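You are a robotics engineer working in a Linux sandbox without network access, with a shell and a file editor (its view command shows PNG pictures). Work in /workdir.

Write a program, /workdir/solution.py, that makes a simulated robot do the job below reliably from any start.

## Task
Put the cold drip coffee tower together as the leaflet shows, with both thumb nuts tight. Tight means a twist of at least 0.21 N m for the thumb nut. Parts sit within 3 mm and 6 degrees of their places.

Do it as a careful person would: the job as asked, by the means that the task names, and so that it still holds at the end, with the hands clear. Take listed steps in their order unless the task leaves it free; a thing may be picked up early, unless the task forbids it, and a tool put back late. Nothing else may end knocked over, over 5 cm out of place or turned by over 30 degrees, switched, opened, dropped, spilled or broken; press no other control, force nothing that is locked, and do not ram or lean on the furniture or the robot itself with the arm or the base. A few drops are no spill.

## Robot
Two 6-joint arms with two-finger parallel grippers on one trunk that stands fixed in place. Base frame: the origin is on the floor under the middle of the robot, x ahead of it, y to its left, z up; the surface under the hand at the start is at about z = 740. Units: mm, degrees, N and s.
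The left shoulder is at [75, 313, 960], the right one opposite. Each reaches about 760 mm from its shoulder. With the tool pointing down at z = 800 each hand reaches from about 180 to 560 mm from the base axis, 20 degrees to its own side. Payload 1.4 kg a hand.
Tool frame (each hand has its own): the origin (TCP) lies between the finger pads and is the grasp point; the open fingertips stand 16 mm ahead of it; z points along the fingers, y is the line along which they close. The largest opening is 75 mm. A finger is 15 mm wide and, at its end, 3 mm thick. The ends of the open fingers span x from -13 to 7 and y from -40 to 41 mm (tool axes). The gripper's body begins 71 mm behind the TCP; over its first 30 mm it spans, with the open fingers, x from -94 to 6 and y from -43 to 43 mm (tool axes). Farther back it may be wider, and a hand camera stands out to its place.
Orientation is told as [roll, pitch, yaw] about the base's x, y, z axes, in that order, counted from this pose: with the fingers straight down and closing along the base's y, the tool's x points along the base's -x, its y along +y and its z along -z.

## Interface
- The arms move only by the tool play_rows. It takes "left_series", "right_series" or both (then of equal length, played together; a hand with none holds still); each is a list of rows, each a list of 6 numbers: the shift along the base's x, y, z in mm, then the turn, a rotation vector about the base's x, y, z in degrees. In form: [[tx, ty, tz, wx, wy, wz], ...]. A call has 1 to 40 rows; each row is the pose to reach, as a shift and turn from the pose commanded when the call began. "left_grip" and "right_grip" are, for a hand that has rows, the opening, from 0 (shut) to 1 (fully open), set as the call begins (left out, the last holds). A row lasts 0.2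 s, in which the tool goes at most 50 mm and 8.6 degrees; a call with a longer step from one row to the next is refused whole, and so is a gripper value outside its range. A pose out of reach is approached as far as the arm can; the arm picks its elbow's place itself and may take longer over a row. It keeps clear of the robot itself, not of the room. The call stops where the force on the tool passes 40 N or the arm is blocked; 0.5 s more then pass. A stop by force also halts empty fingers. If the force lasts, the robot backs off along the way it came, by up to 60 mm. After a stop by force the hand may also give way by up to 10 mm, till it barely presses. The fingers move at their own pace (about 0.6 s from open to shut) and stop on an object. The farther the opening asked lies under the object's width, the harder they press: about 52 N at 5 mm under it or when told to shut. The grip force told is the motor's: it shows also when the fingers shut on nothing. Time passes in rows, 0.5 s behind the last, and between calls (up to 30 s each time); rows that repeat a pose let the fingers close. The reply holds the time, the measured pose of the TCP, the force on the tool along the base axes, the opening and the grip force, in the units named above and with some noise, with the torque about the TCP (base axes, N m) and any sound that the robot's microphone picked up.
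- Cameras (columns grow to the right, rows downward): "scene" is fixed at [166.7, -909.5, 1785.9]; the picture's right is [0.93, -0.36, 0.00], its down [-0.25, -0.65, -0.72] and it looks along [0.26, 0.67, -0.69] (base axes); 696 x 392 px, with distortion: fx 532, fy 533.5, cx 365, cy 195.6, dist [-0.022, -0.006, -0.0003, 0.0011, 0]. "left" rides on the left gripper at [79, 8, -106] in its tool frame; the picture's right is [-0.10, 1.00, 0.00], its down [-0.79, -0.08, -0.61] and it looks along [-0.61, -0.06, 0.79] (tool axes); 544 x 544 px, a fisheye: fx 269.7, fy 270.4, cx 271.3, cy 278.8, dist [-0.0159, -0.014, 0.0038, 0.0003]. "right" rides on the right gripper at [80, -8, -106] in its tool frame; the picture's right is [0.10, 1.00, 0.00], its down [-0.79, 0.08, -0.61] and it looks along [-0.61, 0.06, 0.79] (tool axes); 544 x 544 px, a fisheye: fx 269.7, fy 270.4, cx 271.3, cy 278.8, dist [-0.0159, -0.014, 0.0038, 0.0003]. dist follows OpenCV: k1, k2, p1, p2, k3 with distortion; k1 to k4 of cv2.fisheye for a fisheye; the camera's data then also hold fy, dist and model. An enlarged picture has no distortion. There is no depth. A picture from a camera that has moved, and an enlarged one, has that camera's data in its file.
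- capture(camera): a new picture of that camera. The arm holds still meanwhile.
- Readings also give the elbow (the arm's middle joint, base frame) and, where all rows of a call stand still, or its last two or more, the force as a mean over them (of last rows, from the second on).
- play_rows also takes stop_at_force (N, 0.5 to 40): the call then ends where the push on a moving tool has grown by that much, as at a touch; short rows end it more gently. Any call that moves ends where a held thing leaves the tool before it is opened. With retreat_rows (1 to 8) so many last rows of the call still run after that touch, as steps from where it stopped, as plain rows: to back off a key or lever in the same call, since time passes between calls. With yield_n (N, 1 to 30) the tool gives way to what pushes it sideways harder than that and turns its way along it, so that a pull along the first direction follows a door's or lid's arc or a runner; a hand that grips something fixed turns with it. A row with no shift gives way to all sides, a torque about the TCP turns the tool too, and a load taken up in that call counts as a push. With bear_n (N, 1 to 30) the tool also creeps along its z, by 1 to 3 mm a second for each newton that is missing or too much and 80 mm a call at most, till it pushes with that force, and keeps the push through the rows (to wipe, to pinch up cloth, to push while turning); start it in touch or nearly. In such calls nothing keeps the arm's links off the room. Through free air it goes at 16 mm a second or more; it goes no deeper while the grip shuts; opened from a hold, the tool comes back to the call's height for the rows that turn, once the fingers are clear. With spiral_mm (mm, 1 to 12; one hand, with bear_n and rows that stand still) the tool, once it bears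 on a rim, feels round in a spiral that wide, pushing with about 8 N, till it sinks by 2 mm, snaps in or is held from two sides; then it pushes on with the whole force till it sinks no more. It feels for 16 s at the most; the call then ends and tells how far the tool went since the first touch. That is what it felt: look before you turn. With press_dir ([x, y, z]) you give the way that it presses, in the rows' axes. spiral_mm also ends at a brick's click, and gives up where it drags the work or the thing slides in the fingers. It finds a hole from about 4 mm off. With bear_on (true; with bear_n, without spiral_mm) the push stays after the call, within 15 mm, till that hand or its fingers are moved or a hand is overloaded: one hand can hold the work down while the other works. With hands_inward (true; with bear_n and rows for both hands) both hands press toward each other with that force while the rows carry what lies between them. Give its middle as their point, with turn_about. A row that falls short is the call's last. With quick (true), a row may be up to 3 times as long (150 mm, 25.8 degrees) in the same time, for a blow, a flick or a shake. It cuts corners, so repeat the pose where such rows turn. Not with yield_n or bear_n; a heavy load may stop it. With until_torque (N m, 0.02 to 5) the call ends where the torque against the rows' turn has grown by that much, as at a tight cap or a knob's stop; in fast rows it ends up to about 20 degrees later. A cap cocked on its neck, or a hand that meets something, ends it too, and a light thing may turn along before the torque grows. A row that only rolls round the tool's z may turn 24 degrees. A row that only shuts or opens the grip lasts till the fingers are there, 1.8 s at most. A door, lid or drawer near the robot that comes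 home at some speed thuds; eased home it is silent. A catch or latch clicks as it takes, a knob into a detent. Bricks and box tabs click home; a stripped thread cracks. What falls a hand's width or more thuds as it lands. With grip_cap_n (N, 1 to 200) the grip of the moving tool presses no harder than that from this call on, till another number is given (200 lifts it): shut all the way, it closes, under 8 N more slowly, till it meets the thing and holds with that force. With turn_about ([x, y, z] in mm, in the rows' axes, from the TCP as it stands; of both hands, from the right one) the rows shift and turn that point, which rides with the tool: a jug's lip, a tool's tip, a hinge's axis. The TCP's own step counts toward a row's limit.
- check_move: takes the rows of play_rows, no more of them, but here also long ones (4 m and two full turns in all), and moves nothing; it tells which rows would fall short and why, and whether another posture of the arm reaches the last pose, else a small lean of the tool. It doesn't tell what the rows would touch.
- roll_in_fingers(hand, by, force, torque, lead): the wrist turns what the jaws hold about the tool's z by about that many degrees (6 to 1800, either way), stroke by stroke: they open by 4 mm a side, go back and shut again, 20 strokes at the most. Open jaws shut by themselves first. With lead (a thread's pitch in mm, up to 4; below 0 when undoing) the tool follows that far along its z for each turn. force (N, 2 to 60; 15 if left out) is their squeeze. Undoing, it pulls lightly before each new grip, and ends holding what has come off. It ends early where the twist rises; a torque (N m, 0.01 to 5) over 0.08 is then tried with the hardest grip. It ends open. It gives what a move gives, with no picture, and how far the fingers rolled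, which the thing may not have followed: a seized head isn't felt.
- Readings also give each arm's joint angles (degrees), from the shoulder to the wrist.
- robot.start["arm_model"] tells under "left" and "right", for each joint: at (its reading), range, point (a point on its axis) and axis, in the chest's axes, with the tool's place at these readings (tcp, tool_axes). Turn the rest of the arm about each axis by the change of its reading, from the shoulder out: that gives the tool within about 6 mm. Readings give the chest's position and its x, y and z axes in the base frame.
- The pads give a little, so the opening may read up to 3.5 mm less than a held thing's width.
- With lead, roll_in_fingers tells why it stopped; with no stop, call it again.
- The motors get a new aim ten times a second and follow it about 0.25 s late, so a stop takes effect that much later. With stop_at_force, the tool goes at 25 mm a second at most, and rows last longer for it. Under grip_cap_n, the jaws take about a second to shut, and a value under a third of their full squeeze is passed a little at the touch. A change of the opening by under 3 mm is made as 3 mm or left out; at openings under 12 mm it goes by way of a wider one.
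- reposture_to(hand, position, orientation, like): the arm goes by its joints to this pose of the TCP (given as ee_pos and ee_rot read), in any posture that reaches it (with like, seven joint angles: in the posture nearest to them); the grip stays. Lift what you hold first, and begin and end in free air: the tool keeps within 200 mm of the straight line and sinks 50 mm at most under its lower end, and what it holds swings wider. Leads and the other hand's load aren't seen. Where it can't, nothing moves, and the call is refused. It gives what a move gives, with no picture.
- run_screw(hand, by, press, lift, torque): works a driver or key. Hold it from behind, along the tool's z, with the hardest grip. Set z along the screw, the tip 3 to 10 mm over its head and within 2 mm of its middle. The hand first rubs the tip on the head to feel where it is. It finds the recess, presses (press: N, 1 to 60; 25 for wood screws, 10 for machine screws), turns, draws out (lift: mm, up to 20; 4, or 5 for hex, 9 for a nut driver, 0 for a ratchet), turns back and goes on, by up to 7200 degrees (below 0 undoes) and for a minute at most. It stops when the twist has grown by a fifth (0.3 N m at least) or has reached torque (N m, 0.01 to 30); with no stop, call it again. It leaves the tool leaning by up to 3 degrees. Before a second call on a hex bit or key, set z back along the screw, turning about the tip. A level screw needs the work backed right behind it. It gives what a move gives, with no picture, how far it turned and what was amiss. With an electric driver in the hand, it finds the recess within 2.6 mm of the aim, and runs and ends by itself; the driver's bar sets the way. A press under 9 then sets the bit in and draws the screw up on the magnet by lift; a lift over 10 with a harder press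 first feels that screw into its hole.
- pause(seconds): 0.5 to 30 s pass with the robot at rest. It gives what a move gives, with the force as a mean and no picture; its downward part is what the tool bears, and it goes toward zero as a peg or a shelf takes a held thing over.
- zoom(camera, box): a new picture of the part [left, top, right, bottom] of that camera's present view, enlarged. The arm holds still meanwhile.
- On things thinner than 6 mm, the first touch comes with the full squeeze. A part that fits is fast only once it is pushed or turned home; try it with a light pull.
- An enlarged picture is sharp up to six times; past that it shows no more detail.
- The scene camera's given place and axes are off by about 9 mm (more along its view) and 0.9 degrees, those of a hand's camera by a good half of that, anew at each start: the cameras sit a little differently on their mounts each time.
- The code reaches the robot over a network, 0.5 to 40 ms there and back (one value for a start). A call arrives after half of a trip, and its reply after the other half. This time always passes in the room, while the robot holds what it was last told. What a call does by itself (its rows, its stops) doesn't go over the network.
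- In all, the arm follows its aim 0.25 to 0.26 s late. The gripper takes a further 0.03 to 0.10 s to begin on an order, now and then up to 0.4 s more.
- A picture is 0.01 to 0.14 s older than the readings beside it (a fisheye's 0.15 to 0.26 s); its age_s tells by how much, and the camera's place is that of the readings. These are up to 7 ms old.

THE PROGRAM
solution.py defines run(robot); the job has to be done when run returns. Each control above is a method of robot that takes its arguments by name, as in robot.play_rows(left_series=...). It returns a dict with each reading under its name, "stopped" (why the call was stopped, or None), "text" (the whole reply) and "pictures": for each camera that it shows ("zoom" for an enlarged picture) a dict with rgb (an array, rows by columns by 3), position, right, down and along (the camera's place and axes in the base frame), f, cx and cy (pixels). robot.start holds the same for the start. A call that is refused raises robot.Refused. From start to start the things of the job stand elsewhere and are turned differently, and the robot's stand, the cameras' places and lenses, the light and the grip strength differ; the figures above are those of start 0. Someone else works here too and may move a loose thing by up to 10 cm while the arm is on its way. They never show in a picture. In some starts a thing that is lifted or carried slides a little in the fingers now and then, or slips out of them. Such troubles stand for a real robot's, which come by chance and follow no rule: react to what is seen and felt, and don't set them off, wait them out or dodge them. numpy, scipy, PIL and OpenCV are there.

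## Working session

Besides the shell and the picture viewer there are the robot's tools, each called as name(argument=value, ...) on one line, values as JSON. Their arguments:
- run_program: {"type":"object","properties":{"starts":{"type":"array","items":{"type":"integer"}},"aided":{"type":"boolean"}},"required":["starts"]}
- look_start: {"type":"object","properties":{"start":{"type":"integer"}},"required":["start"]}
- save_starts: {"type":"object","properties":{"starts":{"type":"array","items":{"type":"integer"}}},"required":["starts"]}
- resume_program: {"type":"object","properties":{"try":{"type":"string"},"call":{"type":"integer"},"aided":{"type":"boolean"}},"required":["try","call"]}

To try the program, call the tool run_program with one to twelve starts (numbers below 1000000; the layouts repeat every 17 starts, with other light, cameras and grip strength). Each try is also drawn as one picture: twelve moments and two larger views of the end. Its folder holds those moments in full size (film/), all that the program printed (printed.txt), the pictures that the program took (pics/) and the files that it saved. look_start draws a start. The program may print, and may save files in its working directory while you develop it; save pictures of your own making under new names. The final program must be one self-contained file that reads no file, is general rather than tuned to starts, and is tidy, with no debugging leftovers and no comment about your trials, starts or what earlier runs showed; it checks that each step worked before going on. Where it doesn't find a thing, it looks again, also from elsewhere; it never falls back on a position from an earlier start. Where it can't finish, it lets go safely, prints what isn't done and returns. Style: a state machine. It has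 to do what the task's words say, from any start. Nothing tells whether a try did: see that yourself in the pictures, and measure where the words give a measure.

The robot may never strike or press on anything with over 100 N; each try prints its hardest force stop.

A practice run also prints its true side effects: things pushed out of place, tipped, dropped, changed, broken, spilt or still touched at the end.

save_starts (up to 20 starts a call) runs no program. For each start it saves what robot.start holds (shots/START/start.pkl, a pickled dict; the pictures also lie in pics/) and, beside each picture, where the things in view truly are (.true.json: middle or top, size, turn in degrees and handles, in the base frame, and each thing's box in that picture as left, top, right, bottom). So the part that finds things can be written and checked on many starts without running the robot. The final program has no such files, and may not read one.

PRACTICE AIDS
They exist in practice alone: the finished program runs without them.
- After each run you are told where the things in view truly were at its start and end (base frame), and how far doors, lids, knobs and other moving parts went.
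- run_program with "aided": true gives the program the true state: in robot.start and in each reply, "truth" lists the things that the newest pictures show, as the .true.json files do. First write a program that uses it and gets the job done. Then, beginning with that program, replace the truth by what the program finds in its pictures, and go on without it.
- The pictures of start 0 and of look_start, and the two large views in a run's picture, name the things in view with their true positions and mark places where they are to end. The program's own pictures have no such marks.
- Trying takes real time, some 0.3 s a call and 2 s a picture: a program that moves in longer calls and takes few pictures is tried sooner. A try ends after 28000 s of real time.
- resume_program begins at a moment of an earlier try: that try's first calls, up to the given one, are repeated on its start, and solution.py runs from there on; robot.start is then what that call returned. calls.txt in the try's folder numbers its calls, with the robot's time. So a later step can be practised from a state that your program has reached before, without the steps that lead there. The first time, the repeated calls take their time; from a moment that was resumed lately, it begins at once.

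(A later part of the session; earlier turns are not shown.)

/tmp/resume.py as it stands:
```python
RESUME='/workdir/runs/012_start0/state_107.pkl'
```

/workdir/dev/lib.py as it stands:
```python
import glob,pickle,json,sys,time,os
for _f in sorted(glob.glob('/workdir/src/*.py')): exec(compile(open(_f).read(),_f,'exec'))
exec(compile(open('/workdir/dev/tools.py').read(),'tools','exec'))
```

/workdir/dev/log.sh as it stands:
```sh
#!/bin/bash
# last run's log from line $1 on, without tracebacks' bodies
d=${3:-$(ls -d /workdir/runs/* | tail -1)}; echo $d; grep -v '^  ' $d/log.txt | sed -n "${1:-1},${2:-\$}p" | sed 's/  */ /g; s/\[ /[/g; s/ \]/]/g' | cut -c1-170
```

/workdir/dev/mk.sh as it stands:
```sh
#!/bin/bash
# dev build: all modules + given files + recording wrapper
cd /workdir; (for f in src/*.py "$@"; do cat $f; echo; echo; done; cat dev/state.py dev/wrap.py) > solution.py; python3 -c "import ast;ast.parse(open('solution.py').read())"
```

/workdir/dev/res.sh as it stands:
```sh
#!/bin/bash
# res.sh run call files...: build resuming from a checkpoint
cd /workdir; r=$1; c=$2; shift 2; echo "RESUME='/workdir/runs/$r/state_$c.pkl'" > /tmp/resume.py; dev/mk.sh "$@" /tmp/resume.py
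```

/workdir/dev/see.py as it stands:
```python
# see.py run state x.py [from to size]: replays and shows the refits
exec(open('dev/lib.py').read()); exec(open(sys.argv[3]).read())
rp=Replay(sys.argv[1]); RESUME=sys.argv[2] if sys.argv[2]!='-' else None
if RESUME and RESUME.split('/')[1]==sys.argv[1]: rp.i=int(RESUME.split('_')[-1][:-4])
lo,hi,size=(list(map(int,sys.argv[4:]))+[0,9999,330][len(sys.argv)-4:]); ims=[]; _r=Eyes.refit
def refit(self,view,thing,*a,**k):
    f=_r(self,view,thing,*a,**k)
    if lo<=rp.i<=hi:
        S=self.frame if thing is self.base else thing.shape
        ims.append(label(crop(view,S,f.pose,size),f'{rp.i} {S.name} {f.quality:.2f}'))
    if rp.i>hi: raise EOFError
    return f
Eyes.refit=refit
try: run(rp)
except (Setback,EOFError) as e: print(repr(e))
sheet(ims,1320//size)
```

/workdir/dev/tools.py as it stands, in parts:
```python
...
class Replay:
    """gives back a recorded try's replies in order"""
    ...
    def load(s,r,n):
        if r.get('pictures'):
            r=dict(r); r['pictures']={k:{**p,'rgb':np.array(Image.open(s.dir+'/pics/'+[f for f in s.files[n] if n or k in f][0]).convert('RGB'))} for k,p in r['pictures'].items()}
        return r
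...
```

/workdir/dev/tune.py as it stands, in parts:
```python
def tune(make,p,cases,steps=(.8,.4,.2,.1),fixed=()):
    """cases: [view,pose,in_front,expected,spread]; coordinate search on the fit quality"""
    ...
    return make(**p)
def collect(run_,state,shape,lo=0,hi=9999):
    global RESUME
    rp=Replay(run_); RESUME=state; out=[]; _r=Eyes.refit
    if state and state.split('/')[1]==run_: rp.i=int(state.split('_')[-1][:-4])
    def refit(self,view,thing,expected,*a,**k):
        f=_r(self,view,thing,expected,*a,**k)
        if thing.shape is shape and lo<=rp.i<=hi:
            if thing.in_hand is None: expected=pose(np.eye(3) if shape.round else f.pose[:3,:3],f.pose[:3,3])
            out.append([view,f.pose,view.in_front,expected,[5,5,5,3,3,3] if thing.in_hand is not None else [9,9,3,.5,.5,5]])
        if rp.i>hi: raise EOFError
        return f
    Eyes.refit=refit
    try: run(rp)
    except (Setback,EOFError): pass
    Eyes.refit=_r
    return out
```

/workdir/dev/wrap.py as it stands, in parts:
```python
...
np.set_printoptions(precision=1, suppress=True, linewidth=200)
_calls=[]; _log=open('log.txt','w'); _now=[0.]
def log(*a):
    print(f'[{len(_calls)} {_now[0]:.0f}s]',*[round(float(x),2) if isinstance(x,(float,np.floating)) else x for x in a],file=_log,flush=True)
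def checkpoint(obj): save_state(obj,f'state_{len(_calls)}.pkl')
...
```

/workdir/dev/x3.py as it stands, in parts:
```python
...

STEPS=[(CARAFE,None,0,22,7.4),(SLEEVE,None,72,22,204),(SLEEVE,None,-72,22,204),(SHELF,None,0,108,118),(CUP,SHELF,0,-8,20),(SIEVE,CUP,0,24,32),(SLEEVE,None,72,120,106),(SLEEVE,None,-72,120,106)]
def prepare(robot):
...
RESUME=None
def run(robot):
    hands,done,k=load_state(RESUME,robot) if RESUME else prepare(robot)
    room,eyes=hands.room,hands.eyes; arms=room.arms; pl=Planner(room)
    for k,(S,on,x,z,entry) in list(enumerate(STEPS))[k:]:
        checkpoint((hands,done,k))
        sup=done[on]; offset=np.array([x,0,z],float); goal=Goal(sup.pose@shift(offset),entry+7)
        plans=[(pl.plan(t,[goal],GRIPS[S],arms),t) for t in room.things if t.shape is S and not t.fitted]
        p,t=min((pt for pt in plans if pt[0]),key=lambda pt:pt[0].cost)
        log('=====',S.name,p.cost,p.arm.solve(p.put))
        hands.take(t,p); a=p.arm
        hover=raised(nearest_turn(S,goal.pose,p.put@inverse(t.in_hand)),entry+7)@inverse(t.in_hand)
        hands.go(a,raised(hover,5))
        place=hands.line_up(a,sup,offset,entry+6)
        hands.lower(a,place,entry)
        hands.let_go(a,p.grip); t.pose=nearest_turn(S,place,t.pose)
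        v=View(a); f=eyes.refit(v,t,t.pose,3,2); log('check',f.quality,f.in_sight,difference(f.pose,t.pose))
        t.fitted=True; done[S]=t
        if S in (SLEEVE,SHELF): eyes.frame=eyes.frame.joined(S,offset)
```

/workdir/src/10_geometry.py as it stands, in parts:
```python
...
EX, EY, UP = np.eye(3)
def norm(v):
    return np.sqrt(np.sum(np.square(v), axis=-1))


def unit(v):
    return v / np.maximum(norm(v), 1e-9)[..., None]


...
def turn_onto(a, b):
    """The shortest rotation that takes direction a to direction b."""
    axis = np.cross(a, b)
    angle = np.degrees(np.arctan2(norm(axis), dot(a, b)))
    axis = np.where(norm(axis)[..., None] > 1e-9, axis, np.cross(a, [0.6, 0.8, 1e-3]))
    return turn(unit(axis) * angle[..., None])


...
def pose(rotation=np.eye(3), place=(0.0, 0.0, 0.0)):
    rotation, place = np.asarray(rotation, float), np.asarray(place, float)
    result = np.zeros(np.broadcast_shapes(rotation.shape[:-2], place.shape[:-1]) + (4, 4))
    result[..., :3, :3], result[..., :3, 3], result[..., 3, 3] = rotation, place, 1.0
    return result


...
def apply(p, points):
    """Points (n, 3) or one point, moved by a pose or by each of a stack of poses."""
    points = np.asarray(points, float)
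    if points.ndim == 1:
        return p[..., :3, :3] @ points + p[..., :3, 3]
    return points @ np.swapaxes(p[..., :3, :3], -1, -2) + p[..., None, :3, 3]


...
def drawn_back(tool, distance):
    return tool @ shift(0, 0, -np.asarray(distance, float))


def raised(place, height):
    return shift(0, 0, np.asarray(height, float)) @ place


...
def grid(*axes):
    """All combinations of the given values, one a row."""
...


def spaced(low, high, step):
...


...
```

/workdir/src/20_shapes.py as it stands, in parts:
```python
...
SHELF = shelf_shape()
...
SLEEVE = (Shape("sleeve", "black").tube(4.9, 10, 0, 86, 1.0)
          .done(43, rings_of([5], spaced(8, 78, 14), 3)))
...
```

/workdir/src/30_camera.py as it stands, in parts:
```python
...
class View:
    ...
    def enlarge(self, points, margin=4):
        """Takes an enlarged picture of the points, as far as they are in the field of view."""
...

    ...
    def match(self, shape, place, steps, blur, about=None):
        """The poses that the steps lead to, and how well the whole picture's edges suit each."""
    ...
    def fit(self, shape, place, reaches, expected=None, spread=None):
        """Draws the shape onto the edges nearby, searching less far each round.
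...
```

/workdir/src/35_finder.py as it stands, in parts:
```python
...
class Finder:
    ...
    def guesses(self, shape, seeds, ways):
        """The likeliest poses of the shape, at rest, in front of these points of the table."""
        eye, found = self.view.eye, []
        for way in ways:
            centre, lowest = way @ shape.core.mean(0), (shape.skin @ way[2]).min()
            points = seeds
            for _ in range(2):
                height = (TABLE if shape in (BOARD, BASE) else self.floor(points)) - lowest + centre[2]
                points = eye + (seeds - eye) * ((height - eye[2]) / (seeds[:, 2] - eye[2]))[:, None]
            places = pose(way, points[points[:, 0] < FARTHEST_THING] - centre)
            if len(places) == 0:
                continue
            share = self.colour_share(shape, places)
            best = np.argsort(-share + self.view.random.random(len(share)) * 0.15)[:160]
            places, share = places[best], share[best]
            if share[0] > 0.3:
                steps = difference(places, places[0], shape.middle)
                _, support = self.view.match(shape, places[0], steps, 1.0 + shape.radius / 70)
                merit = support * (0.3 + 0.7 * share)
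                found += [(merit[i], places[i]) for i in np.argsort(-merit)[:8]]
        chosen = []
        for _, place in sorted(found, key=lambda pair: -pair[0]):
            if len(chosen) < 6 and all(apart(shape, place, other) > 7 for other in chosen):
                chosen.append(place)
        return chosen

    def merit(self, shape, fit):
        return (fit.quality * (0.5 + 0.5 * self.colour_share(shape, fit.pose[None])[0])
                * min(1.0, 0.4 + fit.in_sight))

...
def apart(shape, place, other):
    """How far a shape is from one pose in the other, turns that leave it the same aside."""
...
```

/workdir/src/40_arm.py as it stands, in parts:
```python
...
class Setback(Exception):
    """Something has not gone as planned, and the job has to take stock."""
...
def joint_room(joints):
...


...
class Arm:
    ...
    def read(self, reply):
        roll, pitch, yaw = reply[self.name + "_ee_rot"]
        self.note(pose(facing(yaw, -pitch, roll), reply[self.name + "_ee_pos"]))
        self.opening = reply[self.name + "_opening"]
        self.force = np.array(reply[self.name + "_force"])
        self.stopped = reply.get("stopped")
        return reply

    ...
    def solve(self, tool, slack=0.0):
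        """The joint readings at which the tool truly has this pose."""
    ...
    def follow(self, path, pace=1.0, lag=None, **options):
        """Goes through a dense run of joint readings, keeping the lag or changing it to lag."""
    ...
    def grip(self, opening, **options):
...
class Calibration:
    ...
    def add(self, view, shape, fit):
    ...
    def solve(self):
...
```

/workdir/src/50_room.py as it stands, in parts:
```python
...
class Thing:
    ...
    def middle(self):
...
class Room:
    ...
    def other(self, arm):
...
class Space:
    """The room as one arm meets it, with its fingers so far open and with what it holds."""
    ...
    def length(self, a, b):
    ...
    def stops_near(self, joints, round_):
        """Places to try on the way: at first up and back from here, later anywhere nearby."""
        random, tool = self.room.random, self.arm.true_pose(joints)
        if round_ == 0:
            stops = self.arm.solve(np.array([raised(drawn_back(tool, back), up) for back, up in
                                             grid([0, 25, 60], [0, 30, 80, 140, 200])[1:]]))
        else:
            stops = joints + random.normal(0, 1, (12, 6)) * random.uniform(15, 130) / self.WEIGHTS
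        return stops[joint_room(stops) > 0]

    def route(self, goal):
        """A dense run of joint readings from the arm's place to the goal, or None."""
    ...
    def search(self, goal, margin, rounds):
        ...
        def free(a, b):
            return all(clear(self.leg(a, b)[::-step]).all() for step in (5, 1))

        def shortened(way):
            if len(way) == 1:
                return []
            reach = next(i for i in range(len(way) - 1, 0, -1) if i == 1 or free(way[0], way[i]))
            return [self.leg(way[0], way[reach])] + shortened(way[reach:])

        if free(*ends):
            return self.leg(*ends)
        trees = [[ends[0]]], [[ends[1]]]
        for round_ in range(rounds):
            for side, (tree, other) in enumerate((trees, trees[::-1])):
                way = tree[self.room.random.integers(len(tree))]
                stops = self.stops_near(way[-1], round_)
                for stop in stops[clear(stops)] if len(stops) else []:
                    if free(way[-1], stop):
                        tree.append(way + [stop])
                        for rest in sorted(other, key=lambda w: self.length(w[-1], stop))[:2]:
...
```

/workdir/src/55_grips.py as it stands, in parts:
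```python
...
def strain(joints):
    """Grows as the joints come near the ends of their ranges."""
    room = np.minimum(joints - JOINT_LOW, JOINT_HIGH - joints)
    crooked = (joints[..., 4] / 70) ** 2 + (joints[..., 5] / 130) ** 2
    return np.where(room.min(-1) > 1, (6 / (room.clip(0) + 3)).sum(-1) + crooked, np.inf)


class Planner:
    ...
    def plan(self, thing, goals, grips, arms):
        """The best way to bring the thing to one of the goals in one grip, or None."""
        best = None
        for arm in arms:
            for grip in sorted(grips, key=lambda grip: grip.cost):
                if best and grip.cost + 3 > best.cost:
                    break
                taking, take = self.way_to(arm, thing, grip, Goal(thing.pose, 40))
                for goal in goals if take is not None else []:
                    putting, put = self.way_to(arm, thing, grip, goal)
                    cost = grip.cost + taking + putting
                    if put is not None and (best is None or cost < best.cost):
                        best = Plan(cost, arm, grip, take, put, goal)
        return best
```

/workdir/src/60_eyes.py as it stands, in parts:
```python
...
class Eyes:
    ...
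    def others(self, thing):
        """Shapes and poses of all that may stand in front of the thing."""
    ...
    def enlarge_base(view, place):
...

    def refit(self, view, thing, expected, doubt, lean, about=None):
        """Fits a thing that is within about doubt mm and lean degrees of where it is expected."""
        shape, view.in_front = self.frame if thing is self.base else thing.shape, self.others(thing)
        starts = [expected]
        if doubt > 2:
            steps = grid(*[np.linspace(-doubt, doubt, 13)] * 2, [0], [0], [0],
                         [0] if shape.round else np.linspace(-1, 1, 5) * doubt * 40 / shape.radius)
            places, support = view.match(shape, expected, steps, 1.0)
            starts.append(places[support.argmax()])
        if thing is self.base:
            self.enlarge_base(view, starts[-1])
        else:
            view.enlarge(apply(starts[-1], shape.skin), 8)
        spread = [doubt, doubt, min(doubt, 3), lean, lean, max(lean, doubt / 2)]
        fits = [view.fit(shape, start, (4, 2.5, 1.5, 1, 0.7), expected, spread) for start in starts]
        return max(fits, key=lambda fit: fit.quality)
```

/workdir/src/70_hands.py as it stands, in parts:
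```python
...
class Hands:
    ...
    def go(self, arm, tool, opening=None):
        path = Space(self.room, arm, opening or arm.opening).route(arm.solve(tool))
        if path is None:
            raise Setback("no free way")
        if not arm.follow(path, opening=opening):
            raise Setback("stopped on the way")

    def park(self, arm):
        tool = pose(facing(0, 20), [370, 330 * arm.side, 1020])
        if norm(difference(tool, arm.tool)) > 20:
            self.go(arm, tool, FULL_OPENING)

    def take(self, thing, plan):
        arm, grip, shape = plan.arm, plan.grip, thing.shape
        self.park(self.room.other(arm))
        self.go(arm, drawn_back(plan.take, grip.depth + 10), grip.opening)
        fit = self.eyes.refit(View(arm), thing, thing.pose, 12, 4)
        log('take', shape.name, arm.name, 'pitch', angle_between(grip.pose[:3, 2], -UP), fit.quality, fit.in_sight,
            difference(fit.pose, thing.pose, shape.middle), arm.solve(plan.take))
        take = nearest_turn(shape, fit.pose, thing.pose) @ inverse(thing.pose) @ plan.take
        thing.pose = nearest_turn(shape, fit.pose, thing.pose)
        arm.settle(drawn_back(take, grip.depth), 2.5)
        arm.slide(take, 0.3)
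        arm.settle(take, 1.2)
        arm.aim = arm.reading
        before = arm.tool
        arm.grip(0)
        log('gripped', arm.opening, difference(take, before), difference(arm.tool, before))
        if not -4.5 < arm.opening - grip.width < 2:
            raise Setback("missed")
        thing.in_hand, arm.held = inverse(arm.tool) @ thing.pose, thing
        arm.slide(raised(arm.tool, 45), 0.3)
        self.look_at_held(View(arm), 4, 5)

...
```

```bash
cd /workdir; python3 - <<'E'
p='/workdir/src/60_eyes.py'; s=open(p).read()
a=s.index('    def refit(')
s=s[:a]+'''    def refit(self, view, thing, expected, doubt, lean):
        """Fits a thing that is within about doubt mm and lean degrees of where it is expected."""
        shape, view.in_front = self.frame if thing is self.base else thing.shape, self.others(thing)
        spread = [doubt, doubt, doubt, lean, lean, max(lean, doubt / 2)]
        starts = [expected]
        if doubt > 2:
            sight = turn_onto(UP, unit(apply(expected, shape.middle) - view.eye))
            steps = grid(*[spaced(-doubt, doubt, 1.6)] * 2, spaced(-doubt, doubt, 5), [0], [0],
                         [0] if shape.round else np.linspace(-1, 1, 5) * doubt * 40 / shape.radius)
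            steps[:, :3] = steps[:, :3] @ sight.T
            places, support = view.match(shape, expected, steps, 1.0)
            starts += distinct(shape, places[np.argsort(-support)[:60]], 3.5, 4)
            fits = [view.fit(shape, start, (4, 2.5, 1.5), expected, spread) for start in starts]
            starts = distinct(shape, [fit.pose for fit in sorted(fits, key=lambda f: -f.quality)], 1, 3)
        if thing is self.base:
            self.enlarge_base(view, starts[0])
        else:
            view.enlarge(apply(starts[0], shape.skin), 8)
        fits = [view.fit(shape, start, (2.5, 1.5, 1, 0.7), expected, spread) for start in starts]
        return max(fits, key=lambda fit: fit.quality)
'''
open(p,'w').write(s)
p='/workdir/src/35_finder.py'; s=open(p).read()
a=s.index('        chosen = []\n'); b=s.index('    def merit')
s=s[:a]+'''        return distinct(shape, [place for _, place in sorted(found, key=lambda p: -p[0])], 7, 6)

'''+s[b:]
s+='''

def distinct(shape, places, distance, count):
    """The first few of the places that are apart from each other."""
    chosen = []
    for place in places:
        if len(chosen) < count and all(apart(shape, place, other) > distance for other in chosen):
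            chosen.append(place)
    return chosen
'''
open(p,'w').write(s)
p='/workdir/src/40_arm.py'; s=open(p).read()
s=s.replace('''        self.stopped = reply.get("stopped")
''','''        self.stopped = reply.get("stopped") or f"{self.name} hand out of reach" in reply["text"]
''')
open(p,'w').write(s)
p='/workdir/src/55_grips.py'; s=open(p).read()
s=s.replace('''    crooked = (joints[..., 4] / 70) ** 2 + (joints[..., 5] / 130) ** 2
''','''    crooked = ((joints[..., 4] / 70) ** 2 + (joints[..., 5] / 130) ** 2
               + (np.maximum(85 - joints[..., 2], 0) / 30) ** 2)
''').replace('''                    cost = grip.cost + taking + putting
''','''                    cost = (grip.cost + taking + putting
                            + norm(goal.pose[:3, 3] - thing.middle) / 400
                            + max(0, -arm.side * thing.middle[1]) / 100)
''')
open(p,'w').write(s)
p='/workdir/src/50_room.py'; s=open(p).read()
s=s.replace("return stops[joint_room(stops) > 0]","return stops[(joint_room(stops) > 4) & (stops[:, 2] > min(55, joints[2]))]")
open(p,'w').write(s)
p='/workdir/src/70_hands.py'; s=open(p).read()
s=s.replace("self.go(arm, drawn_back(plan.take, grip.depth + 10), grip.opening)","self.go(arm, raised(drawn_back(plan.take, grip.depth + 10), 15), grip.opening)")
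open(p,'w').write(s)
s=open('/workdir/dev/x3.py').read()
s=s.replace("(SLEEVE,None,-72,120,106)]","(SLEEVE,None,-72,120,106),(SHELF,None,0,206,20)]")
open('/workdir/dev/x3.py','w').write(s)
E
dev/res.sh 014_start0 47 dev/x3.py
```

```text
(no output)
```

resume_program(try="014_start0", call=47)

```text
start 0: the program ran to its end; ended at 63 s after 1 calls; force stops 0; side effects: none; picture: runs/015_start0/film.png
truly, at the start (base frame, mm): dripper base middle [457.0, -9.0, 853.0], turned 156.0 degrees; pillar sleeve middle [468.0, 311.0, 791.0], turned -89.0 degrees; pillar sleeve middle [451.0, -326.0, 791.0], turned -88.0 degrees; dripper shelf middle [708.0, 332.0, 753.0], turned 107.0 degrees; pillar sleeve middle [469.0, 241.0, 791.0], turned -89.0 degrees; pillar sleeve middle [449.0, -256.0, 791.0], turned -88.0 degrees; dripper shelf middle [569.0, 243.0, 754.0], turned -90.0 degrees; small carafe middle [560.0, -350.0, 781.0], turned -39.0 degrees; filter cup middle [541.0, -180.0, 776.0], turned -85.0 degrees; coffee sieve middle [589.0, -251.0, 772.0], turned -88.0 degrees; dripper tank middle [665.0, -161.0, 789.0], turned -121.0 degrees; knobbed lid middle [506.0, -262.0, 763.0], turned 4.0 degrees; thumb nut middle [447.0, 177.0, 756.0], turned 152.0 degrees; thumb nut middle [650.0, -234.0, 756.0], turned -11.0 degrees; dripper cup board middle [549.0, -253.0, 753.0], turned -88.0 degrees
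truly, at the end (base frame, mm): dripper base middle [357.0, 77.0, 853.0], turned 137.0 degrees; pillar sleeve middle [468.0, 311.0, 791.0], turned -89.0 degrees; pillar sleeve middle [451.0, -326.0, 791.0], turned -88.0 degrees; dripper shelf middle [708.0, 332.0, 753.0], turned 107.0 degrees; pillar sleeve middle [469.0, 241.0, 791.0], turned -89.0 degrees; pillar sleeve middle [449.0, -256.0, 791.0], turned -88.0 degrees; dripper shelf middle [569.0, 243.0, 754.0], turned -90.0 degrees; small carafe middle [560.0, -350.0, 781.0], turned -39.0 degrees; filter cup middle [541.0, -180.0, 776.0], turned -85.0 degrees; coffee sieve middle [589.0, -251.0, 772.0], turned -88.0 degrees; dripper tank middle [665.0, -161.0, 789.0], turned -121.0 degrees; knobbed lid middle [506.0, -262.0, 763.0], turned 4.0 degrees; thumb nut middle [447.0, 177.0, 756.0], turned 152.0 degrees; thumb nut middle [650.0, -234.0, 756.0], turned -11.0 degrees; dripper frame board middle [569.0, 243.0, 753.0], turned -89.0 degrees
<run_path>.Setback: stopped on the way
```

```bash
cd /workdir; dev/log.sh 1 200 | grep -v ' hold '; head -3 runs/014_start0/calls.txt | cut -c1-100
```

```text
/workdir/runs/015_start0
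[0 0s] ===== sleeve 7.23 [-14.8 20.6 150.6 -42.4 59.6 33.4]
[1 63s] Traceback (most recent call last):
<run_path>.Setback: stopped on the way

1 1.8 s play_rows
2 3.5 s play_rows
3 6.8 s play_rows
```

```bash
cd /workdir; mv runs/014_start0/state_47.pkl runs/014_start0/state_154.pkl; python3 - <<'E'
p='/workdir/dev/wrap.py'; s=open(p).read()
s=s.replace("_calls=[];","_resume=globals().get('RESUME'); _first=int(_resume.split('_')[-1][:-4]) if _resume else 0\nif _resume: open('from.txt','w').write(_resume)\n_calls=[];").replace("{len(_calls)}","{_first+len(_calls)}").replace("[{len(_calls)} ","[{_first+len(_calls)} ")
open(p,'w').write(s)
open('/workdir/dev/tools.py','a').write('''
def replay_from(run_,call):
    """Replay of a run from its last checkpoint at or before the call; sets RESUME"""
    global RESUME
    d='/workdir/runs/'+run_; rp=Replay(run_); rp.first=0; RESUME=None
    if os.path.exists(d+'/from.txt'): RESUME=open(d+'/from.txt').read(); rp.first=int(RESUME.split('_')[-1][:-4])
    ns=[n for n in (int(f[6:-4]) for f in os.listdir(d) if f.startswith('state_')) if n<=call]
    if ns: RESUME=f'{d}/state_{max(ns)}.pkl'; rp.i=max(ns)-rp.first
    return rp
''')
s=open('/workdir/dev/see.py').read()
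a=s.index("exec(open('dev/lib"); b=s.index("def refit")
s='''# see.py x.py run from to [size]: replays and shows the refits
exec(open('dev/lib.py').read()); exec(open(sys.argv[1]).read())
lo,hi,size=(list(map(int,sys.argv[3:]))+[330])[:3]; rp=replay_from(sys.argv[2],lo); ims=[]; _r=Eyes.refit
'''+s[b:].replace("rp.i","(rp.i+rp.first)")
open('/workdir/dev/see.py','w').write(s)
s=open('/workdir/dev/tune.py').read()
a=s.index("def collect"); b=s.index("    def refit")
s=s[:a]+"def collect(run_,shape,lo=0,hi=9999):\n    rp=replay_from(run_,lo); out=[]; _r=Eyes.refit\n"+s[b:].replace("rp.i","(rp.i+rp.first)")
open('/workdir/dev/tune.py','w').write(s)
E
dev/res.sh 014_start0 154 dev/x3.py
```

```text
(no output)
```

resume_program(try="014_start0", call=154)

```text
start 0: the program ran to its end; ended at 223 s after 12 calls; force stops 0; side effects: drip pillar3 is still touched; picture: runs/016_start0/film.png
truly, at the start (base frame, mm): dripper base middle [457.0, -9.0, 853.0], turned 156.0 degrees; pillar sleeve middle [468.0, 311.0, 791.0], turned -89.0 degrees; pillar sleeve middle [451.0, -326.0, 791.0], turned -88.0 degrees; dripper shelf middle [708.0, 332.0, 753.0], turned 107.0 degrees; pillar sleeve middle [469.0, 241.0, 791.0], turned -89.0 degrees; pillar sleeve middle [449.0, -256.0, 791.0], turned -88.0 degrees; dripper shelf middle [569.0, 243.0, 754.0], turned -90.0 degrees; small carafe middle [560.0, -350.0, 781.0], turned -39.0 degrees; filter cup middle [541.0, -180.0, 776.0], turned -85.0 degrees; coffee sieve middle [589.0, -251.0, 772.0], turned -88.0 degrees; dripper tank middle [665.0, -161.0, 789.0], turned -121.0 degrees; knobbed lid middle [506.0, -262.0, 763.0], turned 4.0 degrees; thumb nut middle [447.0, 177.0, 756.0],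 turned 152.0 degrees; thumb nut middle [650.0, -234.0, 756.0], turned -11.0 degrees; dripper cup board middle [549.0, -253.0, 753.0], turned -88.0 degrees
truly, at the end (base frame, mm): dripper base middle [344.0, 14.0, 853.0], turned 89.0 degrees; pillar sleeve middle [468.0, 311.0, 791.0], turned -89.0 degrees; pillar sleeve middle [451.0, -326.0, 791.0], turned -88.0 degrees; dripper shelf middle [708.0, 332.0, 753.0], turned 107.0 degrees; pillar sleeve middle [356.0, 158.0, 1024.0], turned 160.0 degrees; pillar sleeve middle [449.0, -256.0, 791.0], turned -88.0 degrees; dripper shelf middle [569.0, 243.0, 754.0], turned -90.0 degrees; small carafe middle [345.0, 15.0, 795.0], turned -49.0 degrees; filter cup middle [541.0, -180.0, 776.0], turned -85.0 degrees; coffee sieve middle [589.0, -251.0, 772.0], turned -88.0 degrees; dripper tank middle [665.0, -161.0, 789.0], turned -121.0 degrees; knobbed lid middle [506.0, -262.0, 763.0], turned 4.0 degrees; thumb nut middle [447.0, 177.0, 756.0], turned 152.0 degrees; thumb nut middle [650.0, -234.0, 756.0], turned -11.0 degrees; dripper cup board middle [549.0, -253.0, 753.0], turned -88.0 degrees; dripper frame board middle [569.0, 243.0, 753.0], turned -89.0 degrees
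<run_path>.Setback: stopped on the way
```

```bash
cd /workdir; dev/log.sh 1 200 | grep -v ' hold '
```

```text
/workdir/runs/016_start0
[154 0s] ===== sleeve 7.23 [-14.8 20.6 150.6 -42.4 59.6 33.4]
[158 202s] take sleeve left pitch 72.0 0.74 1.0 [2.3 -1.7 -4.3 0.2 0.2 0.6] [-23. 31.8 147.8 -66.8 -42.7 -19.6]
[161 207s] gripped 17.7 [-0.5 0.5 -0.7 0. 0.1 -0.2] [0.6 -0.2 0.1 -0.1 -0.2 0.]
[164 209s] held 0.82 0.7 [2.4 -0.2 0.7 0.5 -2. -2.7] lag [0.7 -0. 5.6 -0.4 -0.9 0.2] 17.7
[166 223s] Traceback (most recent call last):
<run_path>.Setback: stopped on the way
```

```bash
cd /workdir; python3 - <<'E'
exec(open('dev/lib.py').read())
st,calls=pickle.load(open('runs/016_start0/calls.pkl','rb')); np.set_printoptions(precision=0)
for n,k,r in calls[-2:]: print(len(k['left_series']),[l for l in r['text'].split('\n') if 'left' in l and ('pos' in l or 'joint' in l or 'reach' in l or 'rot' in l)],r['stopped'])
print(np.array(k['left_series'])[::2])
E
```

```text
40 ['left_ee_pos: [380.5, 142.2, 1088.2]', 'left_ee_rot: [16.1, -22.5, -69.2]', 'left_joint angles: [29.9, 5.2, 0.0, 76.4, 71.1, 88.9, -35.9]', "left joints allow a turn about the tool's z of: [80.0, -160.0]"] None
15 ['left_ee_pos: [353.0, 140.3, 1042.2]', 'left_ee_rot: [-3.2, -20.8, -92.6]', 'left_joint angles: [25.1, 14.5, 0.0, 72.8, 87.5, 69.5, -67.2]', 'left hand out of reach, approached as far as the arm can: row 6 (row 6: joint 4 at its end (1 is at the shoulder); short by 8.0 mm and 8.0 degrees)', "left joints allow a turn about the tool's z of: [50.0, -10.0]"] None
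[[ -5.   1. -11.   1.   4.  -6.]
 [-15.   1. -29.   2.  12. -19.]
 [-27.  -2. -45.  -2.  19. -31.]
 [-40.  -8. -55.  -9.  25. -43.]
 [-50. -19. -58. -19.  28. -53.]
 [-52. -34. -53. -33.  27. -60.]
 [-44. -48. -45. -45.  22. -62.]
 [-41. -51. -42. -47.  21. -63.]]
```

```bash
cd /workdir; python3 - <<'E'
p='/workdir/src/50_room.py'; s=open(p).read()
a=s.index("        trees = [[ends[0]]]")
s=s[:a]+'''        trees, tried = ([[ends[0]]], [[ends[1]]]), set()
        for round_ in range(rounds):
            for tree in trees:
                way = tree[self.room.random.integers(len(tree))]
                stops = self.stops_near(way[-1], round_)
                tree += [way + [stop] for stop in stops if free(way[-1], stop)]
            wholes = {(i, j): np.array(a + b[::-1]) for i, a in enumerate(trees[0])
                      for j, b in enumerate(trees[1]) if (i, j) not in tried}
            for i, j in sorted(wholes, key=lambda k: self.length(wholes[k][1:], wholes[k][:-1]).sum())[:30]:
                tried.add((i, j))
                if free(trees[0][i][-1], trees[1][j][-1]):
                    return np.vstack(shortened(wholes[i, j]))
        return None
'''
s=s.replace("(joint_room(stops) > 4)","(joint_room(stops) > min(10, joint_room(joints)))").replace("[0, 30, 80, 140, 200])[1:]","[0, 30, 80, 150, 230])[1:]")
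s=s.replace("[::-step]).all() for step in (5, 1))","[::-step]).all() for step in (12, 4, 1))")
open(p,'w').write(s)
p='/workdir/src/70_hands.py'; s=open(p).read()
a=s.index("        path = Space("); b=s.index("    def park")
s=s[:a]+'''        for _ in range(2):
            path = Space(self.room, arm, opening or arm.opening).route(arm.solve(tool))
            if path is None:
                raise Setback("no free way")
            if arm.follow(path, opening=opening):
                return
        raise Setback("stopped on the way")

'''+s[b:]
open(p,'w').write(s)
E
dev/res.sh 014_start0 154 dev/x3.py
```

```text
(no output)
```

resume_program(try="014_start0", call=154)

```text
start 0: the program ran to its end; ended at 217 s after 12 calls; force stops 0; side effects: drip pillar3 is still touched; picture: runs/017_start0/film.png
truly, at the start (base frame, mm): dripper base middle [457.0, -9.0, 853.0], turned 156.0 degrees; pillar sleeve middle [468.0, 311.0, 791.0], turned -89.0 degrees; pillar sleeve middle [451.0, -326.0, 791.0], turned -88.0 degrees; dripper shelf middle [708.0, 332.0, 753.0], turned 107.0 degrees; pillar sleeve middle [469.0, 241.0, 791.0], turned -89.0 degrees; pillar sleeve middle [449.0, -256.0, 791.0], turned -88.0 degrees; dripper shelf middle [569.0, 243.0, 754.0], turned -90.0 degrees; small carafe middle [560.0, -350.0, 781.0], turned -39.0 degrees; filter cup middle [541.0, -180.0, 776.0], turned -85.0 degrees; coffee sieve middle [589.0, -251.0, 772.0], turned -88.0 degrees; dripper tank middle [665.0, -161.0, 789.0], turned -121.0 degrees; knobbed lid middle [506.0, -262.0, 763.0], turned 4.0 degrees; thumb nut middle [447.0, 177.0, 756.0], turned 152.0 degrees; thumb nut middle [650.0, -234.0, 756.0], turned -11.0 degrees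; dripper cup board middle [549.0, -253.0, 753.0], turned -88.0 degrees
truly, at the end (base frame, mm): dripper base middle [344.0, 14.0, 853.0], turned 89.0 degrees; pillar sleeve middle [468.0, 311.0, 791.0], turned -89.0 degrees; pillar sleeve middle [451.0, -326.0, 791.0], turned -88.0 degrees; dripper shelf middle [708.0, 332.0, 753.0], turned 107.0 degrees; pillar sleeve middle [378.0, 154.0, 920.0], turned 139.0 degrees; pillar sleeve middle [449.0, -256.0, 791.0], turned -88.0 degrees; dripper shelf middle [569.0, 243.0, 754.0], turned -90.0 degrees; small carafe middle [345.0, 15.0, 795.0], turned -49.0 degrees; filter cup middle [541.0, -180.0, 776.0], turned -85.0 degrees; coffee sieve middle [589.0, -251.0, 772.0], turned -88.0 degrees; dripper tank middle [665.0, -161.0, 789.0], turned -121.0 degrees; knobbed lid middle [506.0, -262.0, 763.0], turned 4.0 degrees; thumb nut middle [447.0, 177.0, 756.0], turned 152.0 degrees; thumb nut middle [650.0, -234.0, 756.0], turned -11.0 degrees; dripper frame board middle [569.0, 243.0, 753.0], turned -89.0 degrees; dripper cup board middle [549.0, -253.0, 753.0], turned -88.0 degrees
<run_path>.Setback: stopped on the way
```

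```bash
cd /workdir; dev/log.sh 1 200 | grep -v ' hold ' | cut -c1-120
```

```text
/workdir/runs/017_start0
[154 0s] ===== sleeve 7.23 [-14.8 20.6 150.6 -42.4 59.6 33.4]
[158 203s] take sleeve left pitch 72.0 0.76 1.0 [2. -2.5 -4.6 0.2 -0.4 0.6] [-23. 31.8 147.8 -66.8 -42.7 -19.6]
[161 208s] gripped 17.9 [-0.4 0.7 -0.5 -0.2 0.2 -0.] [1. 0.2 -0.7 0.1 0.2 0.1]
[164 210s] held 0.83 0.69 [1.1 0.1 0.8 0.3 0.3 -1.2] lag [0.5 -0.8 4.9 -0.4 -0.8 0.1] 17.9
[166 217s] Traceback (most recent call last):
<run_path>.Setback: stopped on the way
```

```bash
cd /workdir; cat > dev/why.py <<'E'
exec(open('dev/lib.py').read())
st,calls=pickle.load(open(f'runs/{sys.argv[1]}/calls.pkl','rb'))[:2]
for i,(n,k,r) in enumerate(calls,1):
    if isinstance(r,str): print(i,r[:200]); continue
    for h in('left','right'):
        key=h+' hand out of reach, approached as far as the arm can'
        if key in r or (r.get('stopped') and h+'_series' in k): print(i,h,len(k.get(h+'_series',[])),r[h+'_ee_pos'],r[h+'_joint angles'],r.get(key),r['stopped'])
E
python3 dev/why.py 017_start0
```

```text
11 left 33 [375.8, 145.1, 941.9] [12.4, 30.3, 0.0, 80.4, 87.9, 46.4, -103.0] row 25 (row 25: joint 4 at its end (1 is at the shoulder); short by 18.0 mm and 5.0 degrees) None
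12 left 35 [372.6, 144.6, 942.5] [12.6, 30.1, 0.0, 80.6, 87.8, 46.4, -100.2] row 2 (row 2: joint 4 at its end (1 is at the shoulder); short by 10.0 mm and 5.0 degrees) None
```

```bash
cd /workdir; sed -i 's/p.put@inverse(t.in_hand))/p.put@t.in_hand)/' dev/x3.py; dev/res.sh 014_start0 154 dev/x3.py
```

```text
(no output)
```

resume_program(try="014_start0", call=154)

```text
start 0: the program ran to its end; ended at 418 s after 196 calls; force stops 0; side effects: none; picture: runs/018_start0/film.png
truly, at the start (base frame, mm): dripper base middle [457.0, -9.0, 853.0], turned 156.0 degrees; pillar sleeve middle [468.0, 311.0, 791.0], turned -89.0 degrees; pillar sleeve middle [451.0, -326.0, 791.0], turned -88.0 degrees; dripper shelf middle [708.0, 332.0, 753.0], turned 107.0 degrees; pillar sleeve middle [469.0, 241.0, 791.0], turned -89.0 degrees; pillar sleeve middle [449.0, -256.0, 791.0], turned -88.0 degrees; dripper shelf middle [569.0, 243.0, 754.0], turned -90.0 degrees; small carafe middle [560.0, -350.0, 781.0], turned -39.0 degrees; filter cup middle [541.0, -180.0, 776.0], turned -85.0 degrees; coffee sieve middle [589.0, -251.0, 772.0], turned -88.0 degrees; dripper tank middle [665.0, -161.0, 789.0], turned -121.0 degrees; knobbed lid middle [506.0, -262.0, 763.0], turned 4.0 degrees; thumb nut middle [447.0, 177.0, 756.0], turned 152.0 degrees; thumb nut middle [650.0, -234.0, 756.0], turned -11.0 degrees; dripper cup board middle [549.0, -253.0, 753.0], turned -88.0 degrees
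truly, at the end (base frame, mm): dripper base middle [344.0, 14.0, 853.0], turned 88.0 degrees; pillar sleeve middle [342.0, -58.0, 805.0], turned -127.0 degrees; pillar sleeve middle [451.0, -326.0, 791.0], turned -88.0 degrees; dripper shelf middle [709.0, 332.0, 753.0], turned 107.0 degrees; pillar sleeve middle [347.0, 86.0, 805.0], turned 168.0 degrees; pillar sleeve middle [449.0, -256.0, 791.0], turned -88.0 degrees; dripper shelf middle [343.0, 14.0, 854.0], turned -92.0 degrees; small carafe middle [345.0, 15.0, 795.0], turned -50.0 degrees; filter cup middle [342.0, 14.0, 866.0], turned -41.0 degrees; coffee sieve middle [589.0, -251.0, 772.0], turned -88.0 degrees; dripper tank middle [665.0, -161.0, 789.0], turned -121.0 degrees; knobbed lid middle [506.0, -262.0, 763.0], turned 4.0 degrees; thumb nut middle [447.0, 177.0, 756.0], turned 152.0 degrees; thumb nut middle [650.0, -234.0, 756.0], turned -11.0 degrees; dripper cup board middle [549.0, -253.0, 753.0], turned -88.0 degrees; dripper frame board middle [570.0, 243.0, 753.0], turned -89.0 degrees
ValueError: min() iterable argument is empty
```

```bash
cd /workdir; dev/log.sh 1 200 | grep -v ' hold ' | cut -c1-110
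```

```text
/workdir/runs/018_start0
[154 0s] ===== sleeve 7.23 [-14.8 20.6 150.6 -42.4 59.6 33.4]
[158 203s] take sleeve left pitch 72.0 0.76 1.0 [2. -1.9 -4.5 0.1 0. 0.8] [-23. 31.8 147.8 -66.8 -42.7 -19.6]
[161 207s] gripped 17.7 [-1. 0.1 -0.9 -0.2 0.1 -0.] [0.4 -0.5 -0. -0.1 -0.1 -0.2]
[164 209s] held 0.81 0.71 [1.4 -1. 0.8 0.3 -0.5 2.2] lag [1.1 -0.4 5.1 -0.2 -0.6 0.2] 17.7
[167 214s] held 0.78 0.73 [0.6 -0. -1.4 -0.6 -0.2 -0.] lag [0.6 0.1 2.8 -0.3 -0.3 -0.2] 17.7
[170 214s] support 0.77 0.38 [0.5 -4.9 -1.2 -1.1 -0. 0.6]
[170 214s] line up [0.7 -4.4 -8.2 -0.3 -0.5 0.]
[177 220s] held 0.8 0.73 [0.2 -0.4 -0.1 -0.5 -0.3 -0.] lag [0.5 0.2 2.9 -0.4 -0.4 -0.1] 17.7
[180 220s] support 0.76 0.39 [0.7 0.8 -0.5 0.1 -0. 0.1]
[180 220s] line up [-0.2 1.2 -1.4 0.3 0.6 -0.]
[183 221s] held 0.8 0.73 [0.1 -0.2 -0. -0.2 -0.1 -0.] lag [0.9 -0. 2.5 -0.3 -0.2 -0.2] 17.7
[186 221s] support 0.75 0.41 [-0.3 -0.3 -0. 0. 0.1 -0.]
[186 221s] line up [-0.6 -0.8 -0.5 0.3 0.4 -0.]
[189 222s] held 0.8 0.73 [0. -0.1 -0. -0.1 0. -0.] lag [0.5 -0.6 3.3 -0.2 -0.1 -0.] 17.7
[192 222s] support 0.74 0.41 [-0.4 -0.7 0. 0. -0. -0.1]
[192 222s] line up [-0.8 -0.8 0.5 0.3 0. -0.]
[198 228s] down 3 [-0.3 -0.6 3.4] [-0.3 0.4 -0.2 0.1 0.1 -0.] [-0.5 0.6 1.]
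[199 229s] down 0 [-0.1 0.6 0.] [-0.4 -0.4 0.2 0.3 0.1 -0.1] [0.6 -0.4 0.4]
[200 230s] down -4 [0.3 0.3 -0.8] [-0.2 -0.5 -3.3 0.2 0.1 -0.] [2.9 1.8 2.2]
[201 231s] down -10 [-0.6 0.1 -0.8] [-0. -0.9 -8.9 0.6 0.4 -0.2] [-0.6 3.2 6.1]
[202 235s] stirred 2.5 [-0.9 0.5 -1.1] [0.2 -1.4 -8.6 0.9 0.5 -0.2]
[203 240s] stirred 4 [1.5 -1.5 -13.1] [-1.6 -0.7 3. -0.4 -0.1 -0.4]
[204 242s] down -58.5 [1.7 -1.3 -54.9] [-0.7 -1.3 -3.8 -0.1 0.3 -0.4] [-1.6 2. 2.1]
[205 245s] down -107.0 [0.8 -1.1 -102.8] [-1.7 -2.1 -4. 0.3 0.1 -0.2] [-1.1 4. 0.9]
[206 248s] down -155.5 [1.7 -1.7 -152.4] [-2. -2.4 -2.9 0.2 0.1 -0.2] [-1.7 5.3 1.8]
[207 251s] down -204.0 [2.1 -2.1 -202.4] [-2.2 -2.5 -1.5 0.3 0. -0.2] [-1.4 4. 1.1]
[208 252s] seated [2.2 -2.4 -0.8] [-2.3 -2.5 -2.1 0.2 0.1 -0.3] [-1.3 4.8 3.1]
[212 256s] check 0.86 0.96 [3.6 2.6 0.1 -1.8 -0.4 -0.1]
[212 256s] ===== sleeve 6.99 [-49.1 31.5 143.2 -68.5 10.4 0.1]
[215 260s] take sleeve left pitch 72.0 0.79 1.0 [2.7 -0.6 -3. -0.8 -2.4 -0.9] [16.7 31.4 148.2 -66. 41.6 14.6]
[219 266s] gripped 18.2 [0.5 0.4 -0.5 0. -0. -0.] [0.9 -0.9 0.4 -0.2 -0.1 -0.4]
[222 268s] held 0.83 0.73 [-1.9 0.2 -0.1 1.4 1.8 0.6] lag [-0.2 0.4 4.6 0.2 -0.5 0.1] 18.2
[225 272s] held 0.82 0.72 [0.3 0.3 -0. 0.1 -0.5 0.] lag [-0.1 -1.7 5.3 -0.7 -0.6 -0.] 17.7
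[226 272s] support 0.68 0.14 [2.8 2.1 2.9 0.1 0.1 0.5]
[226 272s] line up [2. 1.3 -2.3 -0.6 0.6 -0.]
[230 274s] held 0.81 0.72 [0.1 -0.1 -0. -0.2 -0. 0.] lag [-0.4 -0. 2. -0.1 0. 0.4] 17.7
[231 274s] support 0.65 0.14 [-0.2 1.3 -1. -0. -0.1 0.]
[231 274s] line up [-1.3 1.7 -0.1 0.3 0.1 -0.]
[238 279s] held 0.82 0.72 [-0. -0. -0. -0. 0. -0.] lag [-0.6 0.7 7.1 -0.8 -0.7 0.4] 17.7
[239 279s] support 0.65 0.14 [-1.8 3.2 0.1 -0.4 -0.2 -0.3]
[239 279s] line up [-3. 3.7 0.1 -0.4 -0.1 0.]
[243 281s] held 0.83 0.72 [0. -0.1 -0. -0.1 -0.1 0.] lag [-0.5 1.2 3.3 -0.3 -0.4 0.2] 17.7
[244 281s] support 0.69 0.15 [0.4 -1.4 -0.7 0.1 0.2 -0.1]
[244 281s] line up [0. -1.3 -1.4 0.3 0.5 -0.]
[247 284s] down 3 [-0.8 0.2 5.1] [-0.1 0.8 -2.4 -0. 0.1 0.2] [0.5 1.5 0.3]
[248 286s] down 0 [-0.8 -0.9 3.6] [-0.2 1.8 -3.6 0.1 0.2 0.1] [-0.2 -0.3 0.6]
[249 287s] down -4 [0.4 0.2 -1.] [-0.1 1.2 -3. 0. 0.2 0.1] [-0.2 0.5 1.1]
[250 288s] down -10 [-1.3 -1.2 -4.1] [-0.9 1.4 -5.9 0.6 0.7 0.1] [0.8 -1.1 0.]
[251 293s] stirred 2.5 [-1.2 -0.4 -7.8] [-0.5 2. -2.2 0.2 0.3 0.2]
[252 295s] down -58.5 [-2.1 -0.4 -54.1] [-0.2 1.8 -4.5 0.2 0. -0.] [0. 1.1 -0.3]
[253 298s] down -107.0 [-1.6 -0.7 -103.4] [-0.4 1.4 -3.7 0.2 0. 0.] [-0.3 -0.3 0.]
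[254 301s] down -155.5 [-1.9 -0.3 -151.7] [-0.3 1.6 -3.8 0.2 -0. -0.] [-0.7 -0.2 1.1]
[255 304s] down -204.0 [-2.2 -0.1 -199.6] [0.3 1.7 -4.5 0.4 0.2 0.1] [0.7 -0.5 1.5]
[256 305s] seated [-3.4 0.6 -1.] [0.5 2.3 -2.1 0.7 0.3 0.5] [-0.9 1.3 1.3]
[260 308s] check 0.76 0.87 [-1.4 -2. -3. 0.1 0.3 -0.3]
[260 308s] ===== shelf 8.21 [-44. 27.6 95.6 51. 3.7 44.]
[263 314s] take shelf left pitch 6.0 0.74 0.8 [1.1 -2.8 4.1 -1.1 -0.6 -0.] [-4.7 65.5 52.9 60.2 4.4 82.4]
[266 318s] gripped 55.4 [0. -1. 0.2 0.1 -0.1 -0.2] [-2. 0. -0.2 0.3 0.4 0.2]
[269 320s] held 0.71 0.48 [-1.3 -0.4 0.1 0.1 -0.1 1.1] lag [3.2 -0.1 10.2 -0.2 -0.7 -0.1] 55.4
[272 326s] held 0.86 0.48 [-0. -0. -0.2 0. 0.2 -0.1] lag [0.9 0.2 3.2 -0.1 0.1 -0.] 55.4
[275 326s] support 0.64 0.39 [-1.3 0.9 0.9 -1. 0.1 -1.3]
[275 326s] line up [-4.2 3. -12.4 -0.9 0.8 -1.2]
[279 328s] held 0.87 0.48 [0. -0. 0. 0. 0. -0.] lag [1.9 1.6 7.4 -0.8 -0.4 -0.2] 55.4
[282 328s] support 0.64 0.37 [0. 0.5 0.7 -0.2 -0. 0.1]
[282 328s] line up [0. 0. 2. -0.2 -0.1 0.]
[283 329s] down 3 [-0.5 0.1 4.] [-0. 0.6 -1.4 -0.1 -0.2 -0.] [1.3 -1.9 -0.1]
[284 331s] down 0 [0.9 -0.2 1.8] [-0.5 -0.6 -1.6 0.1 -0.1 0.1] [0.7 -1.6 2.]
[285 332s] down -4 [0.8 0.3 2.] [-0.8 -2. -5.4 0.4 0.2 0.3] [1.7 -1.5 2.8]
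[286 334s] down -10 [1.1 -0.4 1.2] [-0.9 -3.4 -10.7 0.7 0.9 0.1] [0.5 -0.2 3.1]
[287 338s] stirred 2.5 [1.4 -0.8 0.7] [-1.1 -3.5 -10.6 0.3 1.2 -0.1]
[288 342s] stirred 4 [1.8 -1.4 0.2] [-1.8 -3.7 -10.7 0.1 1.3 -0.1]
[289 346s] stirred 6 [-1.1 -0.2 -9.1] [-1. -1. -1.1 0.1 0.1 0.1]
[290 348s] down -46.0 [-0.2 -0.8 -44.4] [-0.9 -0. -1.4 0.2 0.3 -0.] [1.4 -2.2 -0.5]
[291 350s] down -82.0 [0.4 -0.6 -77.] [-0.7 -0.7 -4.7 0.4 0.5 0.1] [-1.1 0.3 0.2]
[292 352s] down -118.0 [0.9 -0.8 -112.6] [-0.9 -1.1 -5.1 0.4 0.5 0.2] [0. 0.5 0.5]
[293 354s] seated [0.5 -0.6 0.8] [0.1 -0.3 -3.6 0. 0.4 -0.1] [-1.3 0.9 3.4]
[297 356s] check 0.62 0.54 [0.9 3. 1.2 2.5 -0.8 -0.7]
[297 356s] ===== filter cup 9.24 [-58.3 10.9 123.9 8.8 -39.7 -47.5]
[300 363s] take filter cup left pitch 50.0 0.44 1.0 [3.9 -10. 7.3 1.5 -0.1 -17.4] [-45.6 72.4 46.3 10.2 -1.9 -
[307 375s] gripped 51.2 [-1.1 0.7 0.5 0.1 0.2 -0.] [-0. 0.6 0.6 0.4 0.2 0.1]
[310 376s] held 0.52 0.8 [0.5 -3.5 5. -2.5 -0.3 10.] lag [0. -2. 1.8 -0.8 -0.3 -0.1] 51.2
[313 381s] held 0.57 0.8 [-1.7 0.1 0.2 -0.4 0.4 0.8] lag [0.9 -0.9 -2. -0.3 -0.3 -0.1] 51.2
[314 381s] support 0.73 0.79 [3. 2.7 -2.3 2.3 0.2 0.5]
[314 381s] line up [4.6 4. -12.4 2.6 0.4 -0.]
[321 386s] held 0.59 0.81 [0.6 0. -0.1 0.3 -0.2 0.4] lag [-0. -1.2 2.2 -1. -0.5 0.1] 51.0
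[322 386s] support 0.73 0.67 [-0.9 -1.5 0.5 -0. 0.1 -0.2]
[322 386s] line up [-1.2 -2. 1.2 -0.6 0.2 0.]
[329 391s] held 0.58 0.81 [0.1 0. 0. 0.1 -0.2 0.4] lag [0.7 -2.4 1.2 -0.6 -0.5 0.1] 51.0
[330 391s] support 0.73 0.67 [0.1 -0. -0.4 0. 0.1 0.2]
[330 391s] line up [0.4 -1.3 1.9 -0.6 0.3 0.]
[335 394s] held 0.59 0.81 [0.1 -0.1 0. -0. -0.1 0.2] lag [0.5 -2.2 0.8 -0.6 -0.6 -0.2] 51.0
[336 394s] support 0.72 0.69 [-0.2 0.2 -0.3 0.1 -0. -0.1]
[336 394s] line up [-0.6 0.1 0.1 0. -0. -0.]
[338 396s] down 3 [0.6 0.6 4.8] [-0.8 0. -1.8 0.2 0.2 0.1] [-0.2 1.2 -0.7]
[339 397s] down 0 [0.5 -0.2 2.8] [-0.6 0.3 -2.8 0.4 0.3 0.1] [0.5 0.4 0.]
[340 398s] down -4 [0.6 0.6 1.] [-1. 1.2 -5. 0.5 0.4 0.1] [-1. 1.5 -0.2]
[341 400s] down -10 [2.9 3.5 0.8] [-3.4 4.1 -10.7 1.1 1.3 0.2] [0.6 -1.3 2.1]
[342 404s] stirred 2.5 [4.1 5.8 0.7] [-5.4 5.4 -10.7 1.2 1.8 -0.1]
[343 408s] stirred 4 [4.5 5.7 0.7] [-5.1 5.8 -10.7 1.3 2. -0.1]
[344 412s] stirred 6 [3.2 3.5 -7.] [-4.5 3.6 -3. 0.6 1.2 -0.1]
[345 414s] down -20.0 [3.1 4.1 -14.3] [-3.4 2.6 -5.7 0.7 1. -0.] [-0.1 -1.1 -0.4]
[346 415s] seated [2.9 4.2 3.4] [-3.5 2.3 -6.4 0.8 1. -0.1] [0.2 -0.1 -0.4]
[350 418s] check 0.54 0.82 [-0.5 0.1 -2.8 -0. 1.5 1.]
[350 418s] Traceback (most recent call last):
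ValueError: min() iterable argument is empty
```

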